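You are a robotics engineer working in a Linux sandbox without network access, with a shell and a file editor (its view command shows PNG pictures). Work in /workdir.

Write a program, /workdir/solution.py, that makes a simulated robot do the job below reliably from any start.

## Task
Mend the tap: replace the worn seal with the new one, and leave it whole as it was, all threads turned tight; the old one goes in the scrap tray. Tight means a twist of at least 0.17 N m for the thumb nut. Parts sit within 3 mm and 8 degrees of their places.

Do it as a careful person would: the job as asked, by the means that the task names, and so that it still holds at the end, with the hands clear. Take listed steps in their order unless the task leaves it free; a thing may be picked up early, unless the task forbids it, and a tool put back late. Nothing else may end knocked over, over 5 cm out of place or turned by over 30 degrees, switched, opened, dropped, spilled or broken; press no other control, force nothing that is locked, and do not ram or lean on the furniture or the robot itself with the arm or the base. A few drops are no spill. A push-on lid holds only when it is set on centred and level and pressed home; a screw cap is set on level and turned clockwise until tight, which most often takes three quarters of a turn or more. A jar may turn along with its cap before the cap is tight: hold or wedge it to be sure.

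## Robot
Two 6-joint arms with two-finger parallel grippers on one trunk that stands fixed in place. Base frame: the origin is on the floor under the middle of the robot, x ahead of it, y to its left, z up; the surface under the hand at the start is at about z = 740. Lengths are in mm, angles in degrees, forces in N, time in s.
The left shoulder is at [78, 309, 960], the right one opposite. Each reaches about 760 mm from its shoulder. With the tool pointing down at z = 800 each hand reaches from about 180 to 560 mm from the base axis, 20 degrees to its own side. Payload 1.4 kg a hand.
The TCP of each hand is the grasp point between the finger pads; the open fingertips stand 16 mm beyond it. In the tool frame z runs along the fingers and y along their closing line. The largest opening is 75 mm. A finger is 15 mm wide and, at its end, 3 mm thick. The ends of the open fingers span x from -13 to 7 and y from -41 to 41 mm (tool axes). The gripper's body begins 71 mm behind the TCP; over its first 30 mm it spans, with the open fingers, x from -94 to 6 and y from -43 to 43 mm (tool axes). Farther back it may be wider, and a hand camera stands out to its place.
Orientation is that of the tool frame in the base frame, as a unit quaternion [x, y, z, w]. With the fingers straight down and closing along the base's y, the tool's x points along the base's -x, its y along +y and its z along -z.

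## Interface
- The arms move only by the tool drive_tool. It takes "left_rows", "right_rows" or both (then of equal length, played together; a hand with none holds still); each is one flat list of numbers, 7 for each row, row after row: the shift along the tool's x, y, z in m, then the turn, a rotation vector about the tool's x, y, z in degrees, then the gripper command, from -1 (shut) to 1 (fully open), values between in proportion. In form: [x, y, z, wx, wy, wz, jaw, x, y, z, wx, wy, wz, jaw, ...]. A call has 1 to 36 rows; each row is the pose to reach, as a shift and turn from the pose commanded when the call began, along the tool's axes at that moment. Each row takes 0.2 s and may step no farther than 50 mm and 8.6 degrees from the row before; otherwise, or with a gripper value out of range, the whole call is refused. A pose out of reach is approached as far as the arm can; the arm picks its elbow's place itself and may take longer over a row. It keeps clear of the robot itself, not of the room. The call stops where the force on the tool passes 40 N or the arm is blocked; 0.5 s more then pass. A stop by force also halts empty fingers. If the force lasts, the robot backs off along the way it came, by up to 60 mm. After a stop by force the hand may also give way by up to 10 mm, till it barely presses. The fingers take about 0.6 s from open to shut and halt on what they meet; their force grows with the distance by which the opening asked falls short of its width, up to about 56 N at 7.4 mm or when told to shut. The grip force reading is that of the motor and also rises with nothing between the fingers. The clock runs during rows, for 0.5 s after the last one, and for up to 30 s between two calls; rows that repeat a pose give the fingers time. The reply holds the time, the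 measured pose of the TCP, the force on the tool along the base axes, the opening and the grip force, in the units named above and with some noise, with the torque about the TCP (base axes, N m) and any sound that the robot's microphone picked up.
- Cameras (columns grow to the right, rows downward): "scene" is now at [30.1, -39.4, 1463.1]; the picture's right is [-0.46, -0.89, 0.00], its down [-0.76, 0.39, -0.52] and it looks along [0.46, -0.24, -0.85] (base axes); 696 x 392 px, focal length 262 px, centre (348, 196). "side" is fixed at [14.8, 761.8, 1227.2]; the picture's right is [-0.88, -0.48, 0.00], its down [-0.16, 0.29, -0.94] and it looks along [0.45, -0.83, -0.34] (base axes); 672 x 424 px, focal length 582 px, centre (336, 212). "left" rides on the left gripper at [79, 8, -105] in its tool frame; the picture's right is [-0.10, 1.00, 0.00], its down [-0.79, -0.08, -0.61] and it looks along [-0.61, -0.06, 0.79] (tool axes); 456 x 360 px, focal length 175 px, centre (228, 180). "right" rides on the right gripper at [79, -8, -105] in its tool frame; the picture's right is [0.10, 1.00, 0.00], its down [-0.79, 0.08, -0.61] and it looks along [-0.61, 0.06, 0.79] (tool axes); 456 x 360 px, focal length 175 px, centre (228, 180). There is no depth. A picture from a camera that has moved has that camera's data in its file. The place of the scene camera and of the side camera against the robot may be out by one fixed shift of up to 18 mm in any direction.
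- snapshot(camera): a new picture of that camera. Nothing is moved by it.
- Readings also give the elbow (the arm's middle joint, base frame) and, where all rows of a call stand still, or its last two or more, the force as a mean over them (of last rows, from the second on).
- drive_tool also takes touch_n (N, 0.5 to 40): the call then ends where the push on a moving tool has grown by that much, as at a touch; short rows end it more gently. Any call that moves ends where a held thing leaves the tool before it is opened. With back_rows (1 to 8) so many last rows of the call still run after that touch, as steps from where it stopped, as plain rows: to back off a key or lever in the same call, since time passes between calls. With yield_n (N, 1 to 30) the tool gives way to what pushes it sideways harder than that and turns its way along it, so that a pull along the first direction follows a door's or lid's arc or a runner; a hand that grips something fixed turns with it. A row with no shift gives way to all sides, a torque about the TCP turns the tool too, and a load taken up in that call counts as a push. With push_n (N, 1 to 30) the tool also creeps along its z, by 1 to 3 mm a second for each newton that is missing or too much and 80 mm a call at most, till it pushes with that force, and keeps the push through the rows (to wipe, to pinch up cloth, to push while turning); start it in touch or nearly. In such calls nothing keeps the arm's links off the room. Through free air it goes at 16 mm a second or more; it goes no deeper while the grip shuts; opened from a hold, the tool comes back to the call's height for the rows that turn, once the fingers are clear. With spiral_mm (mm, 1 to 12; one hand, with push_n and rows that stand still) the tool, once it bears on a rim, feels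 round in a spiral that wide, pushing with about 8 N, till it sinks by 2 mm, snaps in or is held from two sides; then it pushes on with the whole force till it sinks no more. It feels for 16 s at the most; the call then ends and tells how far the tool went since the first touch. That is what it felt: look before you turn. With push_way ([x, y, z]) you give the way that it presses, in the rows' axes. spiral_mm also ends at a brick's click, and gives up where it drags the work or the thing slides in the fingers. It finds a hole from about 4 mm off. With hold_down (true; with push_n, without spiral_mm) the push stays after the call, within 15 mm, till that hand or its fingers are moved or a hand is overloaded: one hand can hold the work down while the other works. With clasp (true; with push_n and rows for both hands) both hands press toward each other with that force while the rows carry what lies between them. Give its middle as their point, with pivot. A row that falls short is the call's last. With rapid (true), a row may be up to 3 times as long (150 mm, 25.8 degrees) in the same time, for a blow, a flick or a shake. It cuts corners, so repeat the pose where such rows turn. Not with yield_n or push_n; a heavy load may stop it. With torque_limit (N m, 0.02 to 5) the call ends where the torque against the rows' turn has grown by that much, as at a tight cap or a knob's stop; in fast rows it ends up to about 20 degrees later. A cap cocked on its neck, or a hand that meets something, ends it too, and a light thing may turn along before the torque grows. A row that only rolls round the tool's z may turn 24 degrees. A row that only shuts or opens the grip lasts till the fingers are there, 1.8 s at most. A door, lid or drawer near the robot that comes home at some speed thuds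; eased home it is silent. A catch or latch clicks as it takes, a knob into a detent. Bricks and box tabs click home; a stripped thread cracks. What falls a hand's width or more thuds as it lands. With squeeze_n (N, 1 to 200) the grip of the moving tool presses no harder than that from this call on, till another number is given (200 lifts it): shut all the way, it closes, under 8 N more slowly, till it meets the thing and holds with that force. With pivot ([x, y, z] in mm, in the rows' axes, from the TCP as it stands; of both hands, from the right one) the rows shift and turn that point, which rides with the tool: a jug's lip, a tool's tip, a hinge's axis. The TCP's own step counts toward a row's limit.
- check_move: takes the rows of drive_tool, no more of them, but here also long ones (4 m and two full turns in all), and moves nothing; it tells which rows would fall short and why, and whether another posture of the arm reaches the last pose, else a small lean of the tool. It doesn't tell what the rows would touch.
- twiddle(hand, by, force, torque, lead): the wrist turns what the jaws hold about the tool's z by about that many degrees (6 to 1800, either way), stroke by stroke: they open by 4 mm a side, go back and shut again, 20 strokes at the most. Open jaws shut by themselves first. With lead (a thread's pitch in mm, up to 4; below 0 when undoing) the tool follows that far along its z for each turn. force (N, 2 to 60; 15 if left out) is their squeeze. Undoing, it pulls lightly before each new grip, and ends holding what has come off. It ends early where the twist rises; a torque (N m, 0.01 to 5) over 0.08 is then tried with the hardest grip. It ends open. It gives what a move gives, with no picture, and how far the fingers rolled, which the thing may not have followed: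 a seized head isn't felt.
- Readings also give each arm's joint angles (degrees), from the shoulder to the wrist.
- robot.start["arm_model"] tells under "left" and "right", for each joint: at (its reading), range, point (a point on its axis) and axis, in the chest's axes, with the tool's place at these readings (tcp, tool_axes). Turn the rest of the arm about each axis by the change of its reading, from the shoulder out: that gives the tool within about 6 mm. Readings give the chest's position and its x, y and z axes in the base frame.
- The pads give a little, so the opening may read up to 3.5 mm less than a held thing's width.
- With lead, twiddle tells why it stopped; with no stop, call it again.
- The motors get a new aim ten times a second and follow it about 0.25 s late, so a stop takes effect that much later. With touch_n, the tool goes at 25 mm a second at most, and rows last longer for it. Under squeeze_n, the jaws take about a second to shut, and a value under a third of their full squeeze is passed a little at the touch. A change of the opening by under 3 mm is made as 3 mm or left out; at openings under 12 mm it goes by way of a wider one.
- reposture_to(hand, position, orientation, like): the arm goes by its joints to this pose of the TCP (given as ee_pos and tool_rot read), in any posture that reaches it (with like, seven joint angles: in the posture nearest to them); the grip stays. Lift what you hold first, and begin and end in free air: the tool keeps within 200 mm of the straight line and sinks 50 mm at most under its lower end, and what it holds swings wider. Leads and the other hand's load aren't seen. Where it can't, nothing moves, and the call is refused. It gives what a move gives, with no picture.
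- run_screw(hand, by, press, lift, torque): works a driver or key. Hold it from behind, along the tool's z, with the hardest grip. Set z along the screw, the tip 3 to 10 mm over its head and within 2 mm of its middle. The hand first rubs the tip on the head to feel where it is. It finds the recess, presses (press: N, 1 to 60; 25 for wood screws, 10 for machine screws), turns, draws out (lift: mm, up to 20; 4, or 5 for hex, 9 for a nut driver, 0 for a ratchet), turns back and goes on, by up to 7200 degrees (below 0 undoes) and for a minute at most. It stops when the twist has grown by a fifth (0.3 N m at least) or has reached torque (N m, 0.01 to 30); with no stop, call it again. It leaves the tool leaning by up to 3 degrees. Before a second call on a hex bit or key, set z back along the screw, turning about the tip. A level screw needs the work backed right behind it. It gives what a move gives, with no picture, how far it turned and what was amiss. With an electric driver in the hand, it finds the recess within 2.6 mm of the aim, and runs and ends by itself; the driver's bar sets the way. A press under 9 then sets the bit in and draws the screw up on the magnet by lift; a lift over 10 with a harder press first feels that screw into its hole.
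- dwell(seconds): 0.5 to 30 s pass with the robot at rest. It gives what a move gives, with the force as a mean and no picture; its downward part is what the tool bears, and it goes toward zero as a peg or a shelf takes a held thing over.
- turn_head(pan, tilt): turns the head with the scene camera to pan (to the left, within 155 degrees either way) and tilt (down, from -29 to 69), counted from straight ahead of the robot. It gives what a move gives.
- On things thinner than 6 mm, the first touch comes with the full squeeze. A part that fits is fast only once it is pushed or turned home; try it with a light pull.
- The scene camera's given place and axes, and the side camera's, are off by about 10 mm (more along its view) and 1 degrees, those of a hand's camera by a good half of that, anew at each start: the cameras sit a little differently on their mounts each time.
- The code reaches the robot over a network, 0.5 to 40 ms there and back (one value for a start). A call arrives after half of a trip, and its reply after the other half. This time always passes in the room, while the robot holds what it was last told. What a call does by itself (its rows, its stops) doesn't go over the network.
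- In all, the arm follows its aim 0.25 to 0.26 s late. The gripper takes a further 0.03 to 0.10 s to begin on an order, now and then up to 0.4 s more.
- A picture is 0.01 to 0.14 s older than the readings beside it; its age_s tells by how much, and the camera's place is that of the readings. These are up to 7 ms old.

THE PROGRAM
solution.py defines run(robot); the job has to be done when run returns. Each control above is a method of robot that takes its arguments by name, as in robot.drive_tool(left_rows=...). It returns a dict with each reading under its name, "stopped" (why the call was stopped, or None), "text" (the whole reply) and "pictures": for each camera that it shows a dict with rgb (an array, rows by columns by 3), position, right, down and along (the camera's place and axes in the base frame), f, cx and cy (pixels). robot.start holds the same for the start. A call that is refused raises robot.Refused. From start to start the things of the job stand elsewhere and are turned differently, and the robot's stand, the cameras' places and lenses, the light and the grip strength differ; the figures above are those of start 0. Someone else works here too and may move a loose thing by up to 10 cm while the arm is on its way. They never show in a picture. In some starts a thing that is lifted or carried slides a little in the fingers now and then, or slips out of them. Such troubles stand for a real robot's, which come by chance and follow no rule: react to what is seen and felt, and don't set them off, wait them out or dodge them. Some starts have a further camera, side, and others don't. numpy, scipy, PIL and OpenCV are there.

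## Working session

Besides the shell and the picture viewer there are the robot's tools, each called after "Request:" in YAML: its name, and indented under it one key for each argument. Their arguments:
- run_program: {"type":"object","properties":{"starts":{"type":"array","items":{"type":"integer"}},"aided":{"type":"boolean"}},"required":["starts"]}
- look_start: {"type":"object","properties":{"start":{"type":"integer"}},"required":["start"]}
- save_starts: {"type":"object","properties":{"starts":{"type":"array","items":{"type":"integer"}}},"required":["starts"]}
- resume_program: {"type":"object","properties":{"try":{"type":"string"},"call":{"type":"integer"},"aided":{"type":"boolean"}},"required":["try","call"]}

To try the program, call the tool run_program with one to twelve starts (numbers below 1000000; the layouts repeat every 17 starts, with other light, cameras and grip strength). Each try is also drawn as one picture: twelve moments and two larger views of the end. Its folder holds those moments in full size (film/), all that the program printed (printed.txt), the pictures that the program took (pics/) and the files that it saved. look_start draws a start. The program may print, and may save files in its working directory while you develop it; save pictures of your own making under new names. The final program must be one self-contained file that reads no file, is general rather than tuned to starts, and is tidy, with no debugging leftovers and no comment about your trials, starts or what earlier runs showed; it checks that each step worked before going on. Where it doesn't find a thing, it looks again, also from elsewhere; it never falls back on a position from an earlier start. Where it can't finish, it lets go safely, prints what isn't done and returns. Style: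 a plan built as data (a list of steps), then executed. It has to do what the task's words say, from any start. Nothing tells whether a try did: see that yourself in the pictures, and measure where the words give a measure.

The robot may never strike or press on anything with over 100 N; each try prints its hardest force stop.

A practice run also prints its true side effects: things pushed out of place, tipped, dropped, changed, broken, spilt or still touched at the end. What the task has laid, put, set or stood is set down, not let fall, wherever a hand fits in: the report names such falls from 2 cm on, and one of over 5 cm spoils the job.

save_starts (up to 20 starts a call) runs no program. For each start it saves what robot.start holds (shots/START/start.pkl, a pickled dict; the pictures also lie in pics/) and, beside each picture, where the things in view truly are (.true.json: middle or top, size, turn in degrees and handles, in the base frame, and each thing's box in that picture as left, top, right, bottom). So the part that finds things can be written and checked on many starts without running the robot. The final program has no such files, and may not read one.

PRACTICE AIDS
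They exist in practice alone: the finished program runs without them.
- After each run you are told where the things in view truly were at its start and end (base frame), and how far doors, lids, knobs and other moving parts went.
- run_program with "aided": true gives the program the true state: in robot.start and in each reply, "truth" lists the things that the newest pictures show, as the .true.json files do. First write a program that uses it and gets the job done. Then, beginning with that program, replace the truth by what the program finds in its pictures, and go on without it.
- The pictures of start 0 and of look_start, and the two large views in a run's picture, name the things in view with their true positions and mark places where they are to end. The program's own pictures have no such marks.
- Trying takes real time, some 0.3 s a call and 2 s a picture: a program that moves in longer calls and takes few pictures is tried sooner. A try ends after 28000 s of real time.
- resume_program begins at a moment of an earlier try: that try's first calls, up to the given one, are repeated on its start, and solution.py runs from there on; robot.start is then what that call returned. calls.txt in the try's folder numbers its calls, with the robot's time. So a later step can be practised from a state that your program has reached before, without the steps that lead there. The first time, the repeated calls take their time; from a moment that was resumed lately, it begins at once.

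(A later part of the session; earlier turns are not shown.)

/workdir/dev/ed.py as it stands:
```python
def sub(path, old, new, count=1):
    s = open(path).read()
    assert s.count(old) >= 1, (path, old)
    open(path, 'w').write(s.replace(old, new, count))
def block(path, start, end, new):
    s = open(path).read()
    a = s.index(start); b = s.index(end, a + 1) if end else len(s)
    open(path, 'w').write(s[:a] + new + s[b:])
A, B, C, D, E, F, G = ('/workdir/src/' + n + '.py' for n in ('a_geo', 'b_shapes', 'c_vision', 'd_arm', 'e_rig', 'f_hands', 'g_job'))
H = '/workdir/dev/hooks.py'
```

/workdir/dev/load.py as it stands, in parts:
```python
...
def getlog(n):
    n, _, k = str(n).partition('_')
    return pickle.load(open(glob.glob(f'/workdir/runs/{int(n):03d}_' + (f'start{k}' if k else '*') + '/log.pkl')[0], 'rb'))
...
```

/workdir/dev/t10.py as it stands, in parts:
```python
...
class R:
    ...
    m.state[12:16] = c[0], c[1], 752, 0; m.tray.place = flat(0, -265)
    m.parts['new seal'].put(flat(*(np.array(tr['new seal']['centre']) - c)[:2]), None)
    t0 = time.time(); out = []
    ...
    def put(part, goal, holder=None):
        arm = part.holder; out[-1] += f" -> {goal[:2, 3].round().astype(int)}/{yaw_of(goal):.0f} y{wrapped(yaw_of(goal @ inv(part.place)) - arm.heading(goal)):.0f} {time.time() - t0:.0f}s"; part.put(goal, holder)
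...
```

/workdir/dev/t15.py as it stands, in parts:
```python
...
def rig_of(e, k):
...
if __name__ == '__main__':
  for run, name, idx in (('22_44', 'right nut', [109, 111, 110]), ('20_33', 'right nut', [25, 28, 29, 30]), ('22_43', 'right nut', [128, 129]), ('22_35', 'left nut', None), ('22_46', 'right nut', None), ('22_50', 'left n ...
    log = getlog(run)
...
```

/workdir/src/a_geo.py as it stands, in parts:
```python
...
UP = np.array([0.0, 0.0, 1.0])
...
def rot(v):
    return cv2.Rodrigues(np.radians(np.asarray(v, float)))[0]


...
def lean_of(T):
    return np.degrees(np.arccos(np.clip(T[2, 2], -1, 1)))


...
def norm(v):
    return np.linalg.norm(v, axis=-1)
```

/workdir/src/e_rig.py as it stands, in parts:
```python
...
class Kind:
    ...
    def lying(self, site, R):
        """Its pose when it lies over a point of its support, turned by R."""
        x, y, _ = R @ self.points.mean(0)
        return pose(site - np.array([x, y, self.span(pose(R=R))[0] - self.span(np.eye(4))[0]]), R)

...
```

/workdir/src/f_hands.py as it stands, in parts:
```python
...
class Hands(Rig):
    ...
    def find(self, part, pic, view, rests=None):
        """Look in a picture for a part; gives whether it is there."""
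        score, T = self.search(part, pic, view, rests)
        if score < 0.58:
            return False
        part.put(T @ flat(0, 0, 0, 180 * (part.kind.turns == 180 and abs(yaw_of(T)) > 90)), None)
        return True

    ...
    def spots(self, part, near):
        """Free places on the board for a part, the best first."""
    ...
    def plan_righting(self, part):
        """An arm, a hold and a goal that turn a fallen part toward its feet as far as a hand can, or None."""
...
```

```bash
cd /workdir/dev; python3 - <<'EOF'
from ed import *
sub(F, "        if score < 0.58:", "        if score < 0.52:")
EOF
cat t10.py; cat > t24.py <<'EOF'
# righting planner
from t15 import *
rng = np.random.default_rng(1)
for run in ('22_43', '22_45', '22_34'):
    log = getlog(run); e = [e for e in log if e['tag'] == 'take_off flange'][0]
    for name, rest in (('right nut', 1), ('right nut', 2), ('right nut', 3), ('new seal', 1), ('flange', 1), ('flange', 2)):
        out = []; t0 = time.time()
        for trial in range(5):
            m = rig_of(e, int(run[3:])); p = m.parts[name]
            site = m.spots(p, (rng.uniform(-90, 90), rng.uniform(-200, 200)))[0][:3, 3]
            p.put(p.kind.lying(site, rot(rng.uniform(0, 360) * UP) @ rot(p.kind.rests[rest])), None)
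            r = m.plan_righting(p)
            out.append(r and f'{r[0].side[0]}{180 - lean_of(p.pose @ r[1]):.0f}/{180 - lean_of(r[2] @ r[1]):.0f}->{lean_of(r[2]):.0f}')
        print(run, name, norm(p.kind.rests[rest]), out, f'{(time.time() - t0) / 5:.1f}s', flush=True)
EOF
python3 t24.py
```

```text
from load import *
import time, json
class R:
    def __init__(s, start): s.start = start
for k in map(int, sys.argv[1:]):
    st = pickle.load(open(f'/workdir/shots/{k}/start.pkl', 'rb')); m = Mender(R(st)); tr = {}
    for f in glob.glob(f'/workdir/shots/{k}/pics/*.true.json'):
        j = json.load(open(f)); j = j['things'] if isinstance(j, dict) and 'things' in j else j
        for t in j: tr[t['name']] = t
    c = np.array(tr['green parts board']['centre']); print(k, c[:2])
    m.state[12:16] = c[0], c[1], 752, 0; m.tray.place = flat(0, -265)
    m.parts['new seal'].put(flat(*(np.array(tr['new seal']['centre']) - c)[:2]), None)
    t0 = time.time(); out = []
    def take(part, arm, hold):
        out.append(f"{part.name} {arm.side[0]} y{yaw_of(part.pose @ hold) - arm.heading(part.pose):.0f} t{180 - lean_of(hold):.0f}"); part.holder, part.place = arm, inv(hold); return True
    def put(part, goal, holder=None):
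        arm = part.holder; out[-1] += f" -> {goal[:2, 3].round().astype(int)}/{yaw_of(goal):.0f} y{wrapped(yaw_of(goal @ inv(part.place)) - arm.heading(goal)):.0f} {time.time() - t0:.0f}s"; part.put(goal, holder)
    m.take, m.set_down = take, put
    for n in ('left nut', 'right nut'):
        p = m.parts[n]; th = m.threads[p]; th.choose_tilt(); take(p, th.arm, p.kind.hold(th.high, th.tilt) if 0 else (setattr(p, 'place', p.home) or p.kind.hold(th.high, th.tilt))); m.put_aside(p)
    for n in ('flange', 'body'): m.take_off(m.parts[n])
    p = m.parts['worn seal']; put(p, m.bring(p, lambda: dict.fromkeys(m.arms, [raised(m.tray.pose, 4)]), tilts=range(10, 31, 5), ignore=m.tray), m.tray)
    for n in ('new seal', 'body', 'flange'):
        p = m.parts[n]; homes = [p.home @ flat(0, 0, 0, yaw) for yaw in range(0, 360, p.kind.turns or 360)]
        put(p, m.bring(p, lambda: dict.fromkeys(m.arms, [m.stand.pose @ h for h in homes])), m.stand)
    for n in ('left nut', 'right nut'):
        p = m.parts[n]; th = m.threads[p]
        put(p, m.bring(p, lambda: {th.arm: [m.stand.pose @ p.home]}, tilts=[th.tilt], yaws=[th.high], ignore=m.parts['flange']), m.stand)
    print('   ' + '\n   '.join(out))
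22_43 right nut 39.0 ['l10/40->9', None, 'r40/0->1', 'l40/0->1', 'l40/0->1'] 0.3s
22_43 right nut 90.0 ['r20/20->90', 'r30/10->50', 'l20/20->90', None, 'l20/20->90'] 0.3s
22_43 right nut 180.0 ['r20/20->180', 'l20/20->180', 'l20/20->180', 'l20/20->180', 'r20/20->180'] 1.0s
22_43 new seal 90.0 ['l10/10->90', 'l10/10->90', None, 'l30/30->90', 'l20/20->90'] 0.3s
22_43 flange 106.0 ['r20/20->106', 'l20/20->106', 'l10/10->106', 'r30/30->106', 'r30/30->106'] 0.5s
22_43 flange 134.0 [None, None, None, None, None] 0.3s
22_45 right nut 39.0 ['r0/0->39', 'l20/20->1', 'l20/20->1', 'l20/20->1', 'l10/40->9'] 0.3s
22_45 right nut 90.0 ['l10/40->40', 'r20/20->90', 'l0/40->50', 'r0/0->90', 'l40/10->40'] 0.3s
22_45 right nut 180.0 ['l20/20->180', 'l20/20->180', 'l20/20->180', 'l20/20->180', 'l20/20->180'] 1.0s
22_45 new seal 90.0 ['l10/10->90', 'r10/10->90', 'r10/10->90', 'l40/10->40', 'l0/0->90'] 0.3s
22_45 flange 106.0 ['r10/10->106', 'r20/20->106', None, 'r10/10->106', 'l20/20->106'] 0.4s
22_45 flange 134.0 [None, None, None, None, None] 0.3s
22_34 right nut 39.0 ['r30/30->39', None, None, 'l0/20->19', 'l10/40->9'] 0.3s
22_34 right nut 90.0 ['r10/10->90', 'r40/10->40', 'l10/10->90', None, 'l40/10->40'] 0.3s
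22_34 right nut 180.0 ['l20/20->180', 'l30/30->180', 'r20/20->180', 'r20/20->180', 'l20/20->180'] 1.2s
22_34 new seal 90.0 ['r10/10->90', 'r10/10->90', 'r10/10->90', None, 'l20/20->90'] 0.3s
22_34 flange 106.0 ['r10/10->106', 'r20/20->106', 'r20/20->106', 'l20/20->106', 'l10/10->106'] 0.4s
22_34 flange 134.0 [None, None, 'r30/0->104', None, None] 0.3s
```

```bash
cd /workdir && ls -la . src dev && wc -l src/*
```

```text
.:
total 156
drwxr-xr-x 13 agent agent  4096 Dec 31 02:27 .
drwxr-xr-x 22 root  root   4096 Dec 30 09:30 ..
drwxr-xr-x  2 agent agent  4096 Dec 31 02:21 __pycache__
-rwxr-xr-x  1 agent agent   131 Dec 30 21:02 build.sh
drwxr-xr-x  2 agent agent  4096 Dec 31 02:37 dev
drwxr-xr-x  2 agent agent  4096 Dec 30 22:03 pics
drwxr-xr-x 52 agent agent  4096 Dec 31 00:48 runs
drwxr-xr-x 19 agent agent  4096 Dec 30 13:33 shots
-rw-r--r--  1 agent agent 94167 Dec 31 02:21 solution.py
drwxr-xr-x  2 agent agent  4096 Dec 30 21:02 src
drwxr-xr-x  2 agent agent  4096 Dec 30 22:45 src_019
drwxr-xr-x  2 agent agent  4096 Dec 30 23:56 src_020
drwxr-xr-x  2 agent agent  4096 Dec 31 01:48 src_022
drwxr-xr-x  2 agent agent  4096 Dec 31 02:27 src_023a
drwxr-xr-x  3 agent agent  4096 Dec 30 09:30 start0

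dev:
total 28480
drwxr-xr-x  2 agent agent     4096 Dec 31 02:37 .
drwxr-xr-x 13 agent agent     4096 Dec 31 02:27 ..
-rw-r--r--  1 agent agent    20334 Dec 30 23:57 blob.py
-rwxr-xr-x  1 agent agent      187 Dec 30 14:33 blob.sh
-rw-r--r--  1 agent agent     2778 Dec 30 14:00 bundle.py
-rw-r--r--  1 agent agent     3859 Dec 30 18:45 common.py
-rw-r--r--  1 agent agent     1677 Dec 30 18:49 d1.py
-rw-r--r--  1 agent agent     3331 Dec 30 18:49 d2.py
-rw-r--r--  1 agent agent     1605 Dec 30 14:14 dbg.py
-rw-r--r--  1 agent agent     2764 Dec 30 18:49 dims.py
-rw-r--r--  1 agent agent      491 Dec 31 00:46 ed.py
-rw-r--r--  1 agent agent     2414 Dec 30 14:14 exp1.py
-rw-r--r--  1 agent agent     1353 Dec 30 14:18 exp2.py
-rw-r--r--  1 agent agent     1172 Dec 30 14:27 exp3.py
-rw-r--r--  1 agent agent     3379 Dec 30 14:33 exp4.py
-rw-r--r--  1 agent agent     3250 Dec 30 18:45 exp5.py
-rw-r--r--  1 agent agent     9123 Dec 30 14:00 geo.py
-rw-r--r--  1 agent agent     8496 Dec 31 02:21 hooks.py
-rw-r--r--  1 agent agent     1775 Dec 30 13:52 kin.py
-rw-r--r--  1 agent agent     2286 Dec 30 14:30 kin2.py
-rw-r--r--  1 agent agent     3457 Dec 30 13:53 lib0.py
-rw-r--r--  1 agent agent       11 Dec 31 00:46 lim.py
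-rw-r--r--  1 agent agent     1886 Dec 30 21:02 load.py
-rw-r--r--  1 agent agent      672 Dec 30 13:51 mont.py
-rw-r--r--  1 agent agent     1305 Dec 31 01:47 moved.py
-rw-r--r--  1 agent agent     1058 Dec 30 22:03 r2.py
-rw-r--r--  1 agent agent      490 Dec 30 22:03 raw.py
-rw-r--r--  1 agent agent     1209 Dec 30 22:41 replay.py
-rw-r--r--  1 agent agent      478 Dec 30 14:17 show.py
-rwxr-xr-x  1 agent agent      445 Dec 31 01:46 sum.sh
-rw-r--r--  1 agent agent     1798 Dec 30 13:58 t1.py
-rw-r--r--  1 agent agent     2135 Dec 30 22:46 t10.py
-rw-r--r--  1 agent agent      896 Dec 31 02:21 t11.py
-rw-r--r--  1 agent agent      610 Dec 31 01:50 t12.py
-rw-r--r--  1 agent agent      660 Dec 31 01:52 t13.py
-rw-r--r--  1 agent agent     3982 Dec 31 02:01 t14.py
-rw-r--r--  1 agent agent     1700 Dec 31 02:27 t15.py
-rw-r--r--  1 agent agent      465 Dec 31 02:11 t16.py
-rw-r--r--  1 agent agent     1148 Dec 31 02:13 t17.py
-rw-r--r--  1 agent agent      425 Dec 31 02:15 t18.py
-rw-r--r--  1 agent agent      495 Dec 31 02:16 t19.py
-rw-r--r--  1 agent agent      830 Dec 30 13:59 t2.py
-rw-r--r--  1 agent agent     1323 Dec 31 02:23 t20.py
-rw-r--r--  1 agent agent      662 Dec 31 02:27 t21.py
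-rw-r--r--  1 agent agent     1468 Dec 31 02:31 t22.py
-rw-r--r--  1 agent agent     1464 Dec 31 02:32 t23.py
-rw-r--r--  1 agent agent      900 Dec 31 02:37 t24.py
-rw-r--r--  1 agent agent     1832 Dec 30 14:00 t3.py
-rw-r--r--  1 agent agent     2893 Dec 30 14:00 t4.py
-rw-r--r--  1 agent agent     1445 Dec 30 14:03 t5.py
-rw-r--r--  1 agent agent     1214 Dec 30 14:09 t6.py
-rw-r--r--  1 agent agent      808 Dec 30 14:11 t7.py
-rw-r--r--  1 agent agent 28898474 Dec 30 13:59 v1.pkl
-rw-r--r--  1 agent agent      601 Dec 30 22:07 x1.py
-rw-r--r--  1 agent agent     1074 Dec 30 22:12 x2.py
-rw-r--r--  1 agent agent      480 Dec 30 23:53 z2.py
-rw-r--r--  1 agent agent     1145 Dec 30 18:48 zoom.py

src:
total 108
drwxr-xr-x  2 agent agent  4096 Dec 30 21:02 .
drwxr-xr-x 13 agent agent  4096 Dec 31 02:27 ..
-rw-r--r--  1 agent agent  2983 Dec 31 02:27 a_geo.py
-rw-r--r--  1 agent agent  7703 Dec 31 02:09 b_shapes.py
-rw-r--r--  1 agent agent 10049 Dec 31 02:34 c_vision.py
-rw-r--r--  1 agent agent 12701 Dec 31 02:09 d_arm.py
-rw-r--r--  1 agent agent 13554 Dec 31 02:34 e_rig.py
-rw-r--r--  1 agent agent 20842 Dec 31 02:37 f_hands.py
-rw-r--r--  1 agent agent 17726 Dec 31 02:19 g_job.py
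  116 src/a_geo.py
  163 src/b_shapes.py
  206 src/c_vision.py
  263 src/d_arm.py
  259 src/e_rig.py
  403 src/f_hands.py
  411 src/g_job.py
 1821 total
```

```bash
cd /workdir && cat src/a_geo.py src/b_shapes.py src/c_vision.py
```

```text
"""Mend the filling tap: strip it down to the seal, swap the seal, build it up again and tighten it.

Lengths are in mm and angles in degrees. The work is planned in the stand's frame: its origin lies on the
board under the middle of the tap, z is up, the studs stand along y and the lever is on the side of -x.
The arms are soft and misread their place, so every pose that matters comes from the hand cameras, by
fitting the edges of simple solids to the pictures.
"""
import functools
import itertools
from dataclasses import dataclass

import cv2
import numpy as np
from scipy.ndimage import gaussian_filter1d
from scipy.spatial.transform import Rotation


class Trouble(Exception):
    """A step did not work."""


class Stopped(Trouble):
    """The robot has stopped a move."""


class Lost(Trouble):
    """A part is not where it was believed to be."""

    def __init__(self, part):
        super().__init__(f'the {part.name} is not where it was')
        self.part = part


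# ---------------------------------------------------------------- poses

UP = np.array([0.0, 0.0, 1.0])


def pose(p=(0, 0, 0), R=None):
    T = np.eye(4)
    T[:3, 3] = p
    if R is not None:
        T[:3, :3] = R
    return T


def inv(T):
    return pose(-T[:3, :3].T @ T[:3, 3], T[:3, :3].T)


def apply(T, P):
    return np.asarray(P, float) @ T[:3, :3].T + T[:3, 3]


def rot(v):
    return cv2.Rodrigues(np.radians(np.asarray(v, float)))[0]


def rotvec(R):
    return Rotation.from_matrix(R[:3, :3]).as_rotvec(degrees=True)


def nudge(T, d, about=None):
    """T turned by d[3:] about a point and shifted by d[:3], all in the outer frame."""
    about = T[:3, 3] if about is None else np.asarray(about, float)
    R = rot(d[3:])
    return pose(R @ (T[:3, 3] - about) + about + d[:3], R @ T[:3, :3])


def gap(A, B):
    """The nudge that takes B to A."""
    return np.r_[A[:3, 3] - B[:3, 3], rotvec(A[:3, :3] @ B[:3, :3].T)]


def between(poses, step, turn):
    """Poses along straight lines from the first of them through the others, in steps no longer than these."""
    for A, B in zip(poses, poses[1:]):
        d = gap(B, A)
        pieces = int(max(norm(d[:3]) / step, norm(d[3:]) / turn)) + 1
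        yield from (nudge(A, d * (k + 1) / pieces) for k in range(pieces))


def raised(T, dz):
    return pose(T[:3, 3] + dz * UP, T[:3, :3])


def flat(x, y, z=0.0, yaw=0.0):
    return pose((x, y, z), rot(yaw * UP))


def yaw_of(T):
    return np.degrees(np.arctan2(-T[0, 1], T[1, 1]))


def lean_of(T):
    return np.degrees(np.arccos(np.clip(T[2, 2], -1, 1)))


def hand_pose(point, yaw, tilt):
    """The fingers down at a point, closing level, reaching out by tilt toward the heading yaw."""
    return pose(point, rot(yaw * UP) @ rot((0, 180 - tilt, 0)))


def wrapped(angle):
    return (angle + 180) % 360 - 180


def both(R):
    """A turn of axes, for shifts and turns alike."""
    return np.kron(np.eye(2), R[:3, :3])


def norm(v):
    return np.linalg.norm(v, axis=-1)


# ---------------------------------------------------------------- shapes

def oblong(hx, hy, r=0.0, at=(0, 0), n=5):
    corners = np.array([(1, 1), (-1, 1), (-1, -1), (1, -1)], float)
    if r == 0:
        return corners * (hx, hy) + at
    arcs = np.radians(90 * np.arange(4)[:, None] + np.linspace(0, 90, n))
    rounded = (corners * (hx - r, hy - r))[:, None] + r * np.stack([np.cos(arcs), np.sin(arcs)], -1)
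    return rounded.reshape(-1, 2) + at


def disc(r, at=(0, 0), n=32):
    a = np.arange(n) * 2 * np.pi / n
    return np.c_[np.cos(a), np.sin(a)] * r * (0.5 + 0.5 / np.cos(np.pi / n)) + at


class Solid:
    """A convex prism or frustum. cue tells how its outline looks in a picture, crease how its inner edges do."""

    def __init__(self, outline, z0, z1, cue=None, crease=None, top=None, T=None, step=3.0, foot=True, rim=True):
        self.cue, self.crease = cue, crease
        n = len(outline)
        lo = np.c_[outline, np.full(n, z0)]
        hi = np.c_[outline if top is None else top, np.full(n, z1)]
        after = np.roll(np.arange(n), -1)
        sides = np.cross(lo[after] - lo, hi - lo)
        normals = np.vstack([sides / norm(sides)[:, None], UP, -UP])
        anchors = np.vstack([lo, hi[0], lo[0]])
        edges = [(hi[i], hi[after[i]], i, n) for i in range(n) if rim]
        edges += [(lo[i], lo[after[i]], i, n + 1) for i in range(n) if foot]
        edges += [(lo[i], hi[i], (i - 1) % n, i) for i in range(n) if z1 - z0 > 3]
        points, tangents, faces = [], [], []
        for a, b, face, other in edges:
            k = max(1, round(norm(b - a) / step))
            points.append(a + (b - a) * ((np.arange(k) + 0.5) / k)[:, None])
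            tangents += [(b - a) / norm(b - a)] * k
            faces += [(face, other)] * k
        T = np.eye(4) if T is None else T
        self.points, self.corners = apply(T, np.vstack(points)), apply(T, np.vstack([lo, hi]))
        self.tangents, self.normals = np.array(tangents) @ T[:3, :3].T, normals @ T[:3, :3].T
        self.faces = np.array(faces)
        self.offsets = (self.normals * apply(T, anchors)).sum(1)
        self.sharp = (self.normals[self.faces[:, 0]] * self.normals[self.faces[:, 1]]).sum(1) < 0.6
        self.middle = self.corners.mean(0)
        self.radius = norm(self.corners - self.middle).max()

    def hides(self, eye, P, margin=-0.3):
        """Which of the points P lie behind this solid, grown by margin, as seen from eye."""
        hidden = np.zeros(len(P), bool)
        rays = P - eye
        near = norm(np.cross(rays, self.middle - eye)) < (self.radius + 3 + margin) * norm(rays)
        slope = rays[near] @ self.normals.T
        with np.errstate(divide='ignore', invalid='ignore'):
            t = (self.offsets + margin - self.normals @ eye) / slope
        enter, leave = np.where(slope < 0, t, -np.inf).max(1), np.where(slope > 0, t, np.inf).min(1)
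        hidden[near] = (enter < leave) & (enter < 1) & (leave > 0)
        return hidden

    def distance(self, P):
        return (P @ self.normals.T - self.offsets).max(1)


def spot(r, z, cue, at=(0, 0)):
    """A round mark or opening in a top face."""
    return Solid(disc(r, at, 24), z - 0.1, z + 0.01, cue, foot=False)


STUDS = [(0, 46.0), (0, -46.0)]
STUD_TOP = 104.0
BOARD_THICKNESS = 12.0
SIDEWAYS = pose(R=rot((0, -90, 0)))

BOARD = [Solid(oblong(130, 350), -BOARD_THICKNESS, 0, 'green', step=10)]
STAND = [
    Solid(oblong(55.2, 75.2, 3.5, n=3), 2.8, 16, 'on green'),
    Solid(oblong(5, 40.4, at=(-43.1, 0)), 17.9, 18, 'light', 'light', foot=False),
    Solid(disc(16), 16, 36),
    Solid(oblong(23.2, 56.2, 8), 36, 46.1, 'any', 'any'),
    Solid(disc(21.5), 46, 48),
    *(Solid(disc(2.8, at, 12), 48, STUD_TOP, 'any', foot=False) for at in STUDS),
]
TRAY = [Solid(oblong(40.9, 49.9, 9), 0, 27.5, 'red', top=oblong(45.5, 54.5, 9))]
NUT = [
    Solid(disc(7, n=16), 0, 5, 'any', rim=False),
    Solid(disc(12.2), 5, 16, 'any', rim=False),
    spot(12.1, 16, 'brass'),
    *(Solid(disc(3, n=24), z - 0.05, z + 0.05, 'dark') for z in (0, 16)),
]
FLANGE = [
    Solid(oblong(23.2, 56.2, 8), 0.7, 9.7, 'any', 'any'),
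    Solid(disc(14), 9, 14, 'any', foot=False),
    Solid(disc(9), 14, 58, 'any', foot=False),
    *(spot(3.1, 9.7, 'dark', at) for at in STUDS),
]
BODY = [
    Solid(disc(23.5), 0, 34.4, 'any', 'any', foot=False),
    spot(7.1, 34.4, 'dark'),
    Solid(disc(7, (18.5, 0), 12), 20, 28.5, T=SIDEWAYS),
    Solid(disc(5.5, (18.5, 0), 6), 28.5, 34.5, T=SIDEWAYS),
    Solid(oblong(1, 19, at=(-29.5, -11)), 11.5, 25.9, 'any'),
    Solid(oblong(2.8, 29.1, at=(-29.5, -58.4)), 10.8, 26.8, 'red'),
    *(Solid(oblong(9, 16.5, 4, at=(0, y), n=3), 9.6, 25.7, 'any', 'any') for y in (39.7, -39.7)),
    *(Solid(disc(7, at, 20), 0, 34.3, 'any', 'any', foot=False) for at in STUDS),
    *(spot(3.6, 34.3, 'dark', at) for at in STUDS),
]
SEAL = [Solid(disc(18.1), 0, 11.6, 'any', 'any'), spot(9.5, 11.6, 'any')]

# The hand's frame has the tool's axes and lies at the middle of the pads' ends, a little past the TCP.
PADS = pose((-4, 0, 9))
# Sections of a finger in the tool's frame: z, back x, front x, thickness.
FINGER = [(16, -7.5, 2.9, 2.5), (8, -15.3, 3.0, 4.2), (-2, -22.8, 3.2, 5.7), (-14, -30.1, 3.3, 8.5),
          (-30, -38.8, 3.5, 15.3), (-50, -70.0, 3.8, 23.4), (-66, -90.0, 4.0, 30.0)]
FINGERTIP = 17.5  # how far past the TCP a finger touches


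def fingers(opening):
    solids = []
    for side in (1, -1):
        cuts = [oblong((front - back) / 2, t / 2, at=((front + back) / 2, side * (opening + t) / 2))
                for _, back, front, t in FINGER]
        for i in range(len(FINGER) - 1):
            solids.append(Solid(cuts[i + 1], FINGER[i + 1][0], FINGER[i][0], 'dark' if i < 4 else None, top=cuts[i],
                                T=inv(PADS), step=1.5, foot=False, rim=i == 0))
    return solids + [Solid(oblong(52, 62, at=(-44, 0)), -130, -58, T=inv(PADS), step=15)]


def hand_cloud(opening):
    """Points all over the fingers, the front of the gripper and the camera, in the hand's frame."""
    sections = np.array(FINGER[::-1])
    points = []
    for z in np.linspace(-66, FINGERTIP, 22):
        back, front, t = (np.interp(z, sections[:, 0], column) for column in sections[:, 1:].T)
        points += [(x, side * (opening / 2 + y), z) for x in np.linspace(back, front, int((front - back) / 6) + 2)
                   for y in (0, t / 2, t) for side in (1, -1)]
    points += itertools.product(range(-96, 9, 8), range(-64, 65, 8), [-68])
    points += itertools.product(range(55, 112, 8), range(-32, 33, 8), range(-135, -86, 12))
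    return apply(inv(PADS), points)


class Relief:
    """The height of the board and of what stands on it, with each thing grown sideways by a margin."""

    def __init__(self, parts, margin, ground=0.0):
        self.height = np.full((400, 600), ground - BOARD_THICKNESS, np.float32)
        blocks = [BOARD[0].corners + ground * UP]
        blocks += [apply(part.pose, solid.corners) for part in parts for solid in part.solids]
        for corners in sorted(blocks, key=lambda c: c[:, 2].max()):
            if corners[:, 2].max() >= ground - BOARD_THICKNESS:
                hull = cv2.convexHull(self.cells(corners)[:, ::-1].copy())
                cv2.fillConvexPoly(self.height, hull, corners[:, 2].max())
        self.height = cv2.dilate(self.height, cv2.getStructuringElement(cv2.MORPH_ELLIPSE, (margin + 1,) * 2))

    def cells(self, P):
        size = np.array(self.height.shape)
        return np.clip(np.rint(P[:, :2] / 2 + size // 2), 0, size - 1).astype(np.int32)

    def under(self, P):
        return self.height[tuple(self.cells(P).T)]

    def room(self, P):
        return (P[:, 2] - self.under(P)).min()


# ---------------------------------------------------------------- pictures

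# Weights of red, green and blue that fall from the inside of an outline to its outside.
CUES = {'green': (-0.5, 1, -0.5), 'on green': (0.5, -1, 0.5), 'red': (1, -0.7, -0.3), 'brass': (0.8, 0.1, -0.9),
        'light': (0.4, 0.3, 0.3), 'dark': (-0.4, -0.3, -0.3)}


class Picture:
    def __init__(self, data):
        self.rgb = np.asarray(data['rgb'])
        self.image = self.rgb.astype(np.float32)
        self.focal = float(data['f'])
        self.centre = np.array([data['cx'], data['cy']], float) - 0.5
        axes = np.column_stack([data['right'], data['down'], data['along']])
        self.read = pose(data['position'], Rotation.from_matrix(axes).as_matrix())
        self.size = np.array(self.rgb.shape[1::-1])
        self.score = 0.0  # how well the board and the stand have been made out in it

    def project(self, P):
        return self.focal * P[..., :2] / np.maximum(P[..., 2:], 1e-3) + self.centre

    def ray(self, uv):
        uv = np.asarray(uv, float)
        return np.concatenate([(uv - self.centre) / self.focal, np.ones(uv.shape[:-1] + (1,))], -1)

    def shows(self, P, margin=3):
        uv = self.project(P)
        return (P[..., 2] > 25) & (uv > margin).all(-1) & (uv < self.size - 1 - margin).all(-1)

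    def grain(self):
        """For each of eight directions, how clear an edge across it lies within two pixels (0 to 1)."""
        smooth = cv2.GaussianBlur(self.image, (0, 0), 0.8)
        gx, gy = (cv2.Sobel(smooth, -1, *order, scale=1 / 8) for order in ((1, 0), (0, 1)))
        light = np.sqrt(np.maximum(smooth.mean(2), 25) / 100)
        across = np.array([norm(gx * np.cos(a) + gy * np.sin(a)) for a in np.arange(8) * np.pi / 8], np.float32)
        clear = np.minimum(across / (12 * light), 1) * (across / (across.max(0) + 0.1)) ** 6
        return np.array([cv2.GaussianBlur(cv2.dilate(layer, np.ones((3, 3))), (0, 0), 1) for layer in clear])

    def sample(self, uv):
        uv = uv.astype(np.float32)
        return cv2.remap(self.image, uv[..., 0], uv[..., 1], cv2.INTER_CUBIC, borderMode=cv2.BORDER_REPLICATE)


def unhidden(P, groups, margin):
    """Which points of the camera's frame no solid hides; groups holds (solids, pose in the camera's frame)."""
    free = np.ones(len(P), bool)
    for solids, T in groups:
        back = inv(T)
        local = apply(back, P)
        for solid in solids:
            free[free] = ~solid.hides(back[:3, 3], local[free], margin)
    return free


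def outline(pic, solids, T, others=()):
    """The edge points that a thing at T in the camera's frame shows, with their outward normals in the picture."""
    eye = inv(T)[:3, 3]
    points, tangents, middles, cues = [], [], [], []
    for solid in solids:
        front = (solid.normals @ eye > solid.offsets)[solid.faces]
        for chosen, cue in ((front[:, 0] != front[:, 1], solid.cue), (front.all(1) & solid.sharp, solid.crease)):
            if cue:
                points.append(solid.points[chosen])
                tangents.append(solid.tangents[chosen])
                middles.append(np.tile(solid.middle, (chosen.sum(), 1)))
                cues += [cue] * chosen.sum()
    points = np.vstack(points)
    P = apply(T, points)
    seen = pic.shows(P)
    seen[seen] = unhidden(P[seen], [(solids, T)], -0.3)
    seen[seen] = unhidden(P[seen], others, 0.8)
    planes = np.cross(P, np.vstack(tangents) @ T[:3, :3].T)
    planes *= -np.sign((planes * apply(T, np.vstack(middles))).sum(1))[:, None]
    edges = dict(point=points, uv=pic.project(P), cue=np.array(cues),
                 normal=planes[:, :2] / np.maximum(norm(planes[:, :2]), 1e-9)[:, None])
    return {key: value[seen] for key, value in edges.items()}


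def seek(pic, edges, reach):
    """How far along each normal the likeliest edge lies, in pixels, and how clear it is (0 to 1)."""
    t = np.arange(-reach - 2, reach + 2.01, 0.5)
    line = edges['uv'][:, None] + edges['normal'][:, None] * t[:, None]
    along = (edges['normal'][:, ::-1] * (1, -1))[:, None]
    profile = sum(pic.sample(line + k * along) for k in (-1, 0, 1)) / 3
    fall = -2 * gaussian_filter1d(profile, 1.3, axis=1, order=1)
    strength = norm(fall) / 1.7
    for cue, weights in CUES.items():
        strength[edges['cue'] == cue] = fall[edges['cue'] == cue] @ weights
    strength = strength[:, 3:-3] / np.sqrt(np.maximum(profile.mean((1, 2)), 25) / 100)[:, None]
    t, mid = t[4:-4], strength[:, 1:-1]
    peak = (mid >= strength[:, :-2]) & (mid > strength[:, 2:]) & (mid > 2)
    merit = np.where(peak, np.sqrt(np.abs(mid)) * np.exp(-0.5 * (t / (0.8 * reach)) ** 2), 0)
    best, rows = merit.argmax(1), np.arange(len(merit))
    a, b, c = (strength[rows, best + k] for k in range(3))
    found = merit.max(1) > 0
    offset = t[best] + 0.25 * (a - c) / np.minimum(a - 2 * b + c, -1e-6)
    return np.where(found, offset, 0), np.where(found, np.minimum(b / 8, 1), 0)


def sensitivity(pic, P, normals, about):
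    """How far each edge point moves along its normal for a nudge about a point."""
    g = np.c_[normals, -(normals * P[:, :2]).sum(1) / P[:, 2]] * (pic.focal / P[:, 2:])
    return np.c_[g, np.radians(np.cross(P - about, g))]


class Fit:
    """The pose of a thing in a camera's frame, from its edges and from a guess with the covariance spread.

    Nudges are taken about the thing's origin. score is the share of its visible edges that were found.
    """

    def __init__(self, pic, solids, guess, spread, others=(), start=np.zeros(6)):
        self.T, self.score, self.gain = nudge(guess, start), 0.0, np.zeros((6, 6))
        edges = outline(pic, solids, self.T, others)
        self.count = len(edges['uv'])
        if self.count < 8:
            return
        J = sensitivity(pic, apply(guess, edges['point']), edges['normal'], guess[:3, 3])
        doubt = (1.2 if start.any() else 3) * np.sqrt(np.percentile((J @ spread * J).sum(1), 80))
        belief = np.linalg.inv(spread)
        for reach in [r for r in (30, 22, 16, 11, 8, 6, 4) if r < doubt] + [3, 3, 2, 2]:
            edges = outline(pic, solids, self.T, others)
            coloured = edges['cue'] != 'any'
            if reach > 5 and coloured.sum() > 20:
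                edges = {key: value[coloured] for key, value in edges.items()}
            if len(edges['uv']) < 8:
                self.score = 0.0
                return
            offset, clear = seek(pic, edges, reach)
            goal = edges['uv'] + edges['normal'] * offset[:, None]
            for scale in reach * np.array([0.5, 0.35, 0.25, 0.25]):
                P = apply(self.T, edges['point'])
                miss = ((goal - pic.project(P)) * edges['normal']).sum(1)
                J = sensitivity(pic, P, edges['normal'], self.T[:3, 3])
                weight = 0.25 * clear / (scale * (1 + (miss / scale) ** 2)) ** 2
                self.gain = J.T @ (J * weight[:, None])
                pull = J.T @ (weight * miss) + belief @ gap(guess, self.T)
                self.T = nudge(self.T, np.linalg.solve(self.gain + belief, pull))
            self.score = np.mean((clear > 0.3) & (np.abs(miss) < 0.8))
            self.count = len(miss)


def best_fit(pic, solids, guess, spread, others=()):
    """The best of the fits that begin at the guess and round it, since a fit may halt at the wrong edges."""
    best = Fit(pic, solids, guess, spread, others)
    variances, axes = np.linalg.eigh(spread[:3, :3])
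    for variance, axis, far in [(v, a, far) for v, a in zip(variances, axes.T) for far in (1.5, -1.5) if v > 1]:
        if best.score < 0.88:
            fit = Fit(pic, solids, guess, spread, others, far * spread[:, :3] @ axis / np.sqrt(variance))
            best = fit if fit.score > best.score + 0.02 and fit.count > 0.7 * best.count else best
    return best


def sweep(pic, solids, view, T, reach, others):
    """Slide a thing on the board round T till its edges best meet the picture's; gives the merit and the pose."""
    edges = outline(pic, solids, view @ T, others)
    if len(edges['uv']) < 20:
        return 0.0, T
    step = 2 * norm((view @ T)[:3, 3]) / pic.focal
    shifts = np.array(list(itertools.product(*[np.arange(-reach, reach + step, step)] * 2, [0])))
    few = slice(None, None, len(edges['uv']) // 120 + 1)
    uv = pic.project(apply(view @ T, edges['point'][few]) + (shifts @ view[:3, :3].T)[:, None])
    u, v = np.clip(np.rint(uv), 0, pic.size - 1).astype(int).T
    directions = np.rint(np.arctan2(*edges['normal'][few].T[::-1]) * 8 / np.pi).astype(int) % 8
    merits = pic.grain[directions[:, None], v, u].mean(0)
    return merits.max(), pose(shifts[merits.argmax()]) @ T


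def uncovered(pic, groups):
    """Which pixels lie well clear of these groups of solids."""
    mask = np.zeros(pic.size[::-1], np.uint8)
    for solids, T in groups:
        for P in (apply(T, solid.corners) for solid in solids):
            if P[:, 2].min() > 10:
                cv2.fillConvexPoly(mask, cv2.convexHull(np.int32(16 * pic.project(P))), 1, shift=4)
    return cv2.dilate(mask, np.ones((5, 5))) == 0


def greenness(rgb):
    return np.log((np.maximum(rgb[..., 1], 0) + 6) / (np.maximum(rgb[..., 0], 0) + 6))


def brassy(rgb):
    red, green, blue = np.moveaxis(rgb + 6, -1, 0)
    return (red > 1.88 * blue) & (green > 0.52 * red)


class Blot:
    """Something unknown in a picture, at these pixels; area is about its size in square mm."""

    def __init__(self, pic, view, middle, pixels):
        camera = inv(view)
        self.eye, self.ray = camera[:3, 3], camera[:3, :3] @ pic.ray(middle)
        self.area = pixels * (apply(view, self.point(10))[2] / pic.focal) ** 2

    def point(self, z):
        """The point at the height z that is seen in its middle."""
        return self.eye + self.ray * (z - self.eye[2]) / min(self.ray[2], -0.01)


def spread_of(sigmas, axes):
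    """The covariance of a nudge with these errors along and about the given axes."""
    return both(axes) @ np.diag(np.square(sigmas)) @ both(axes).T
```

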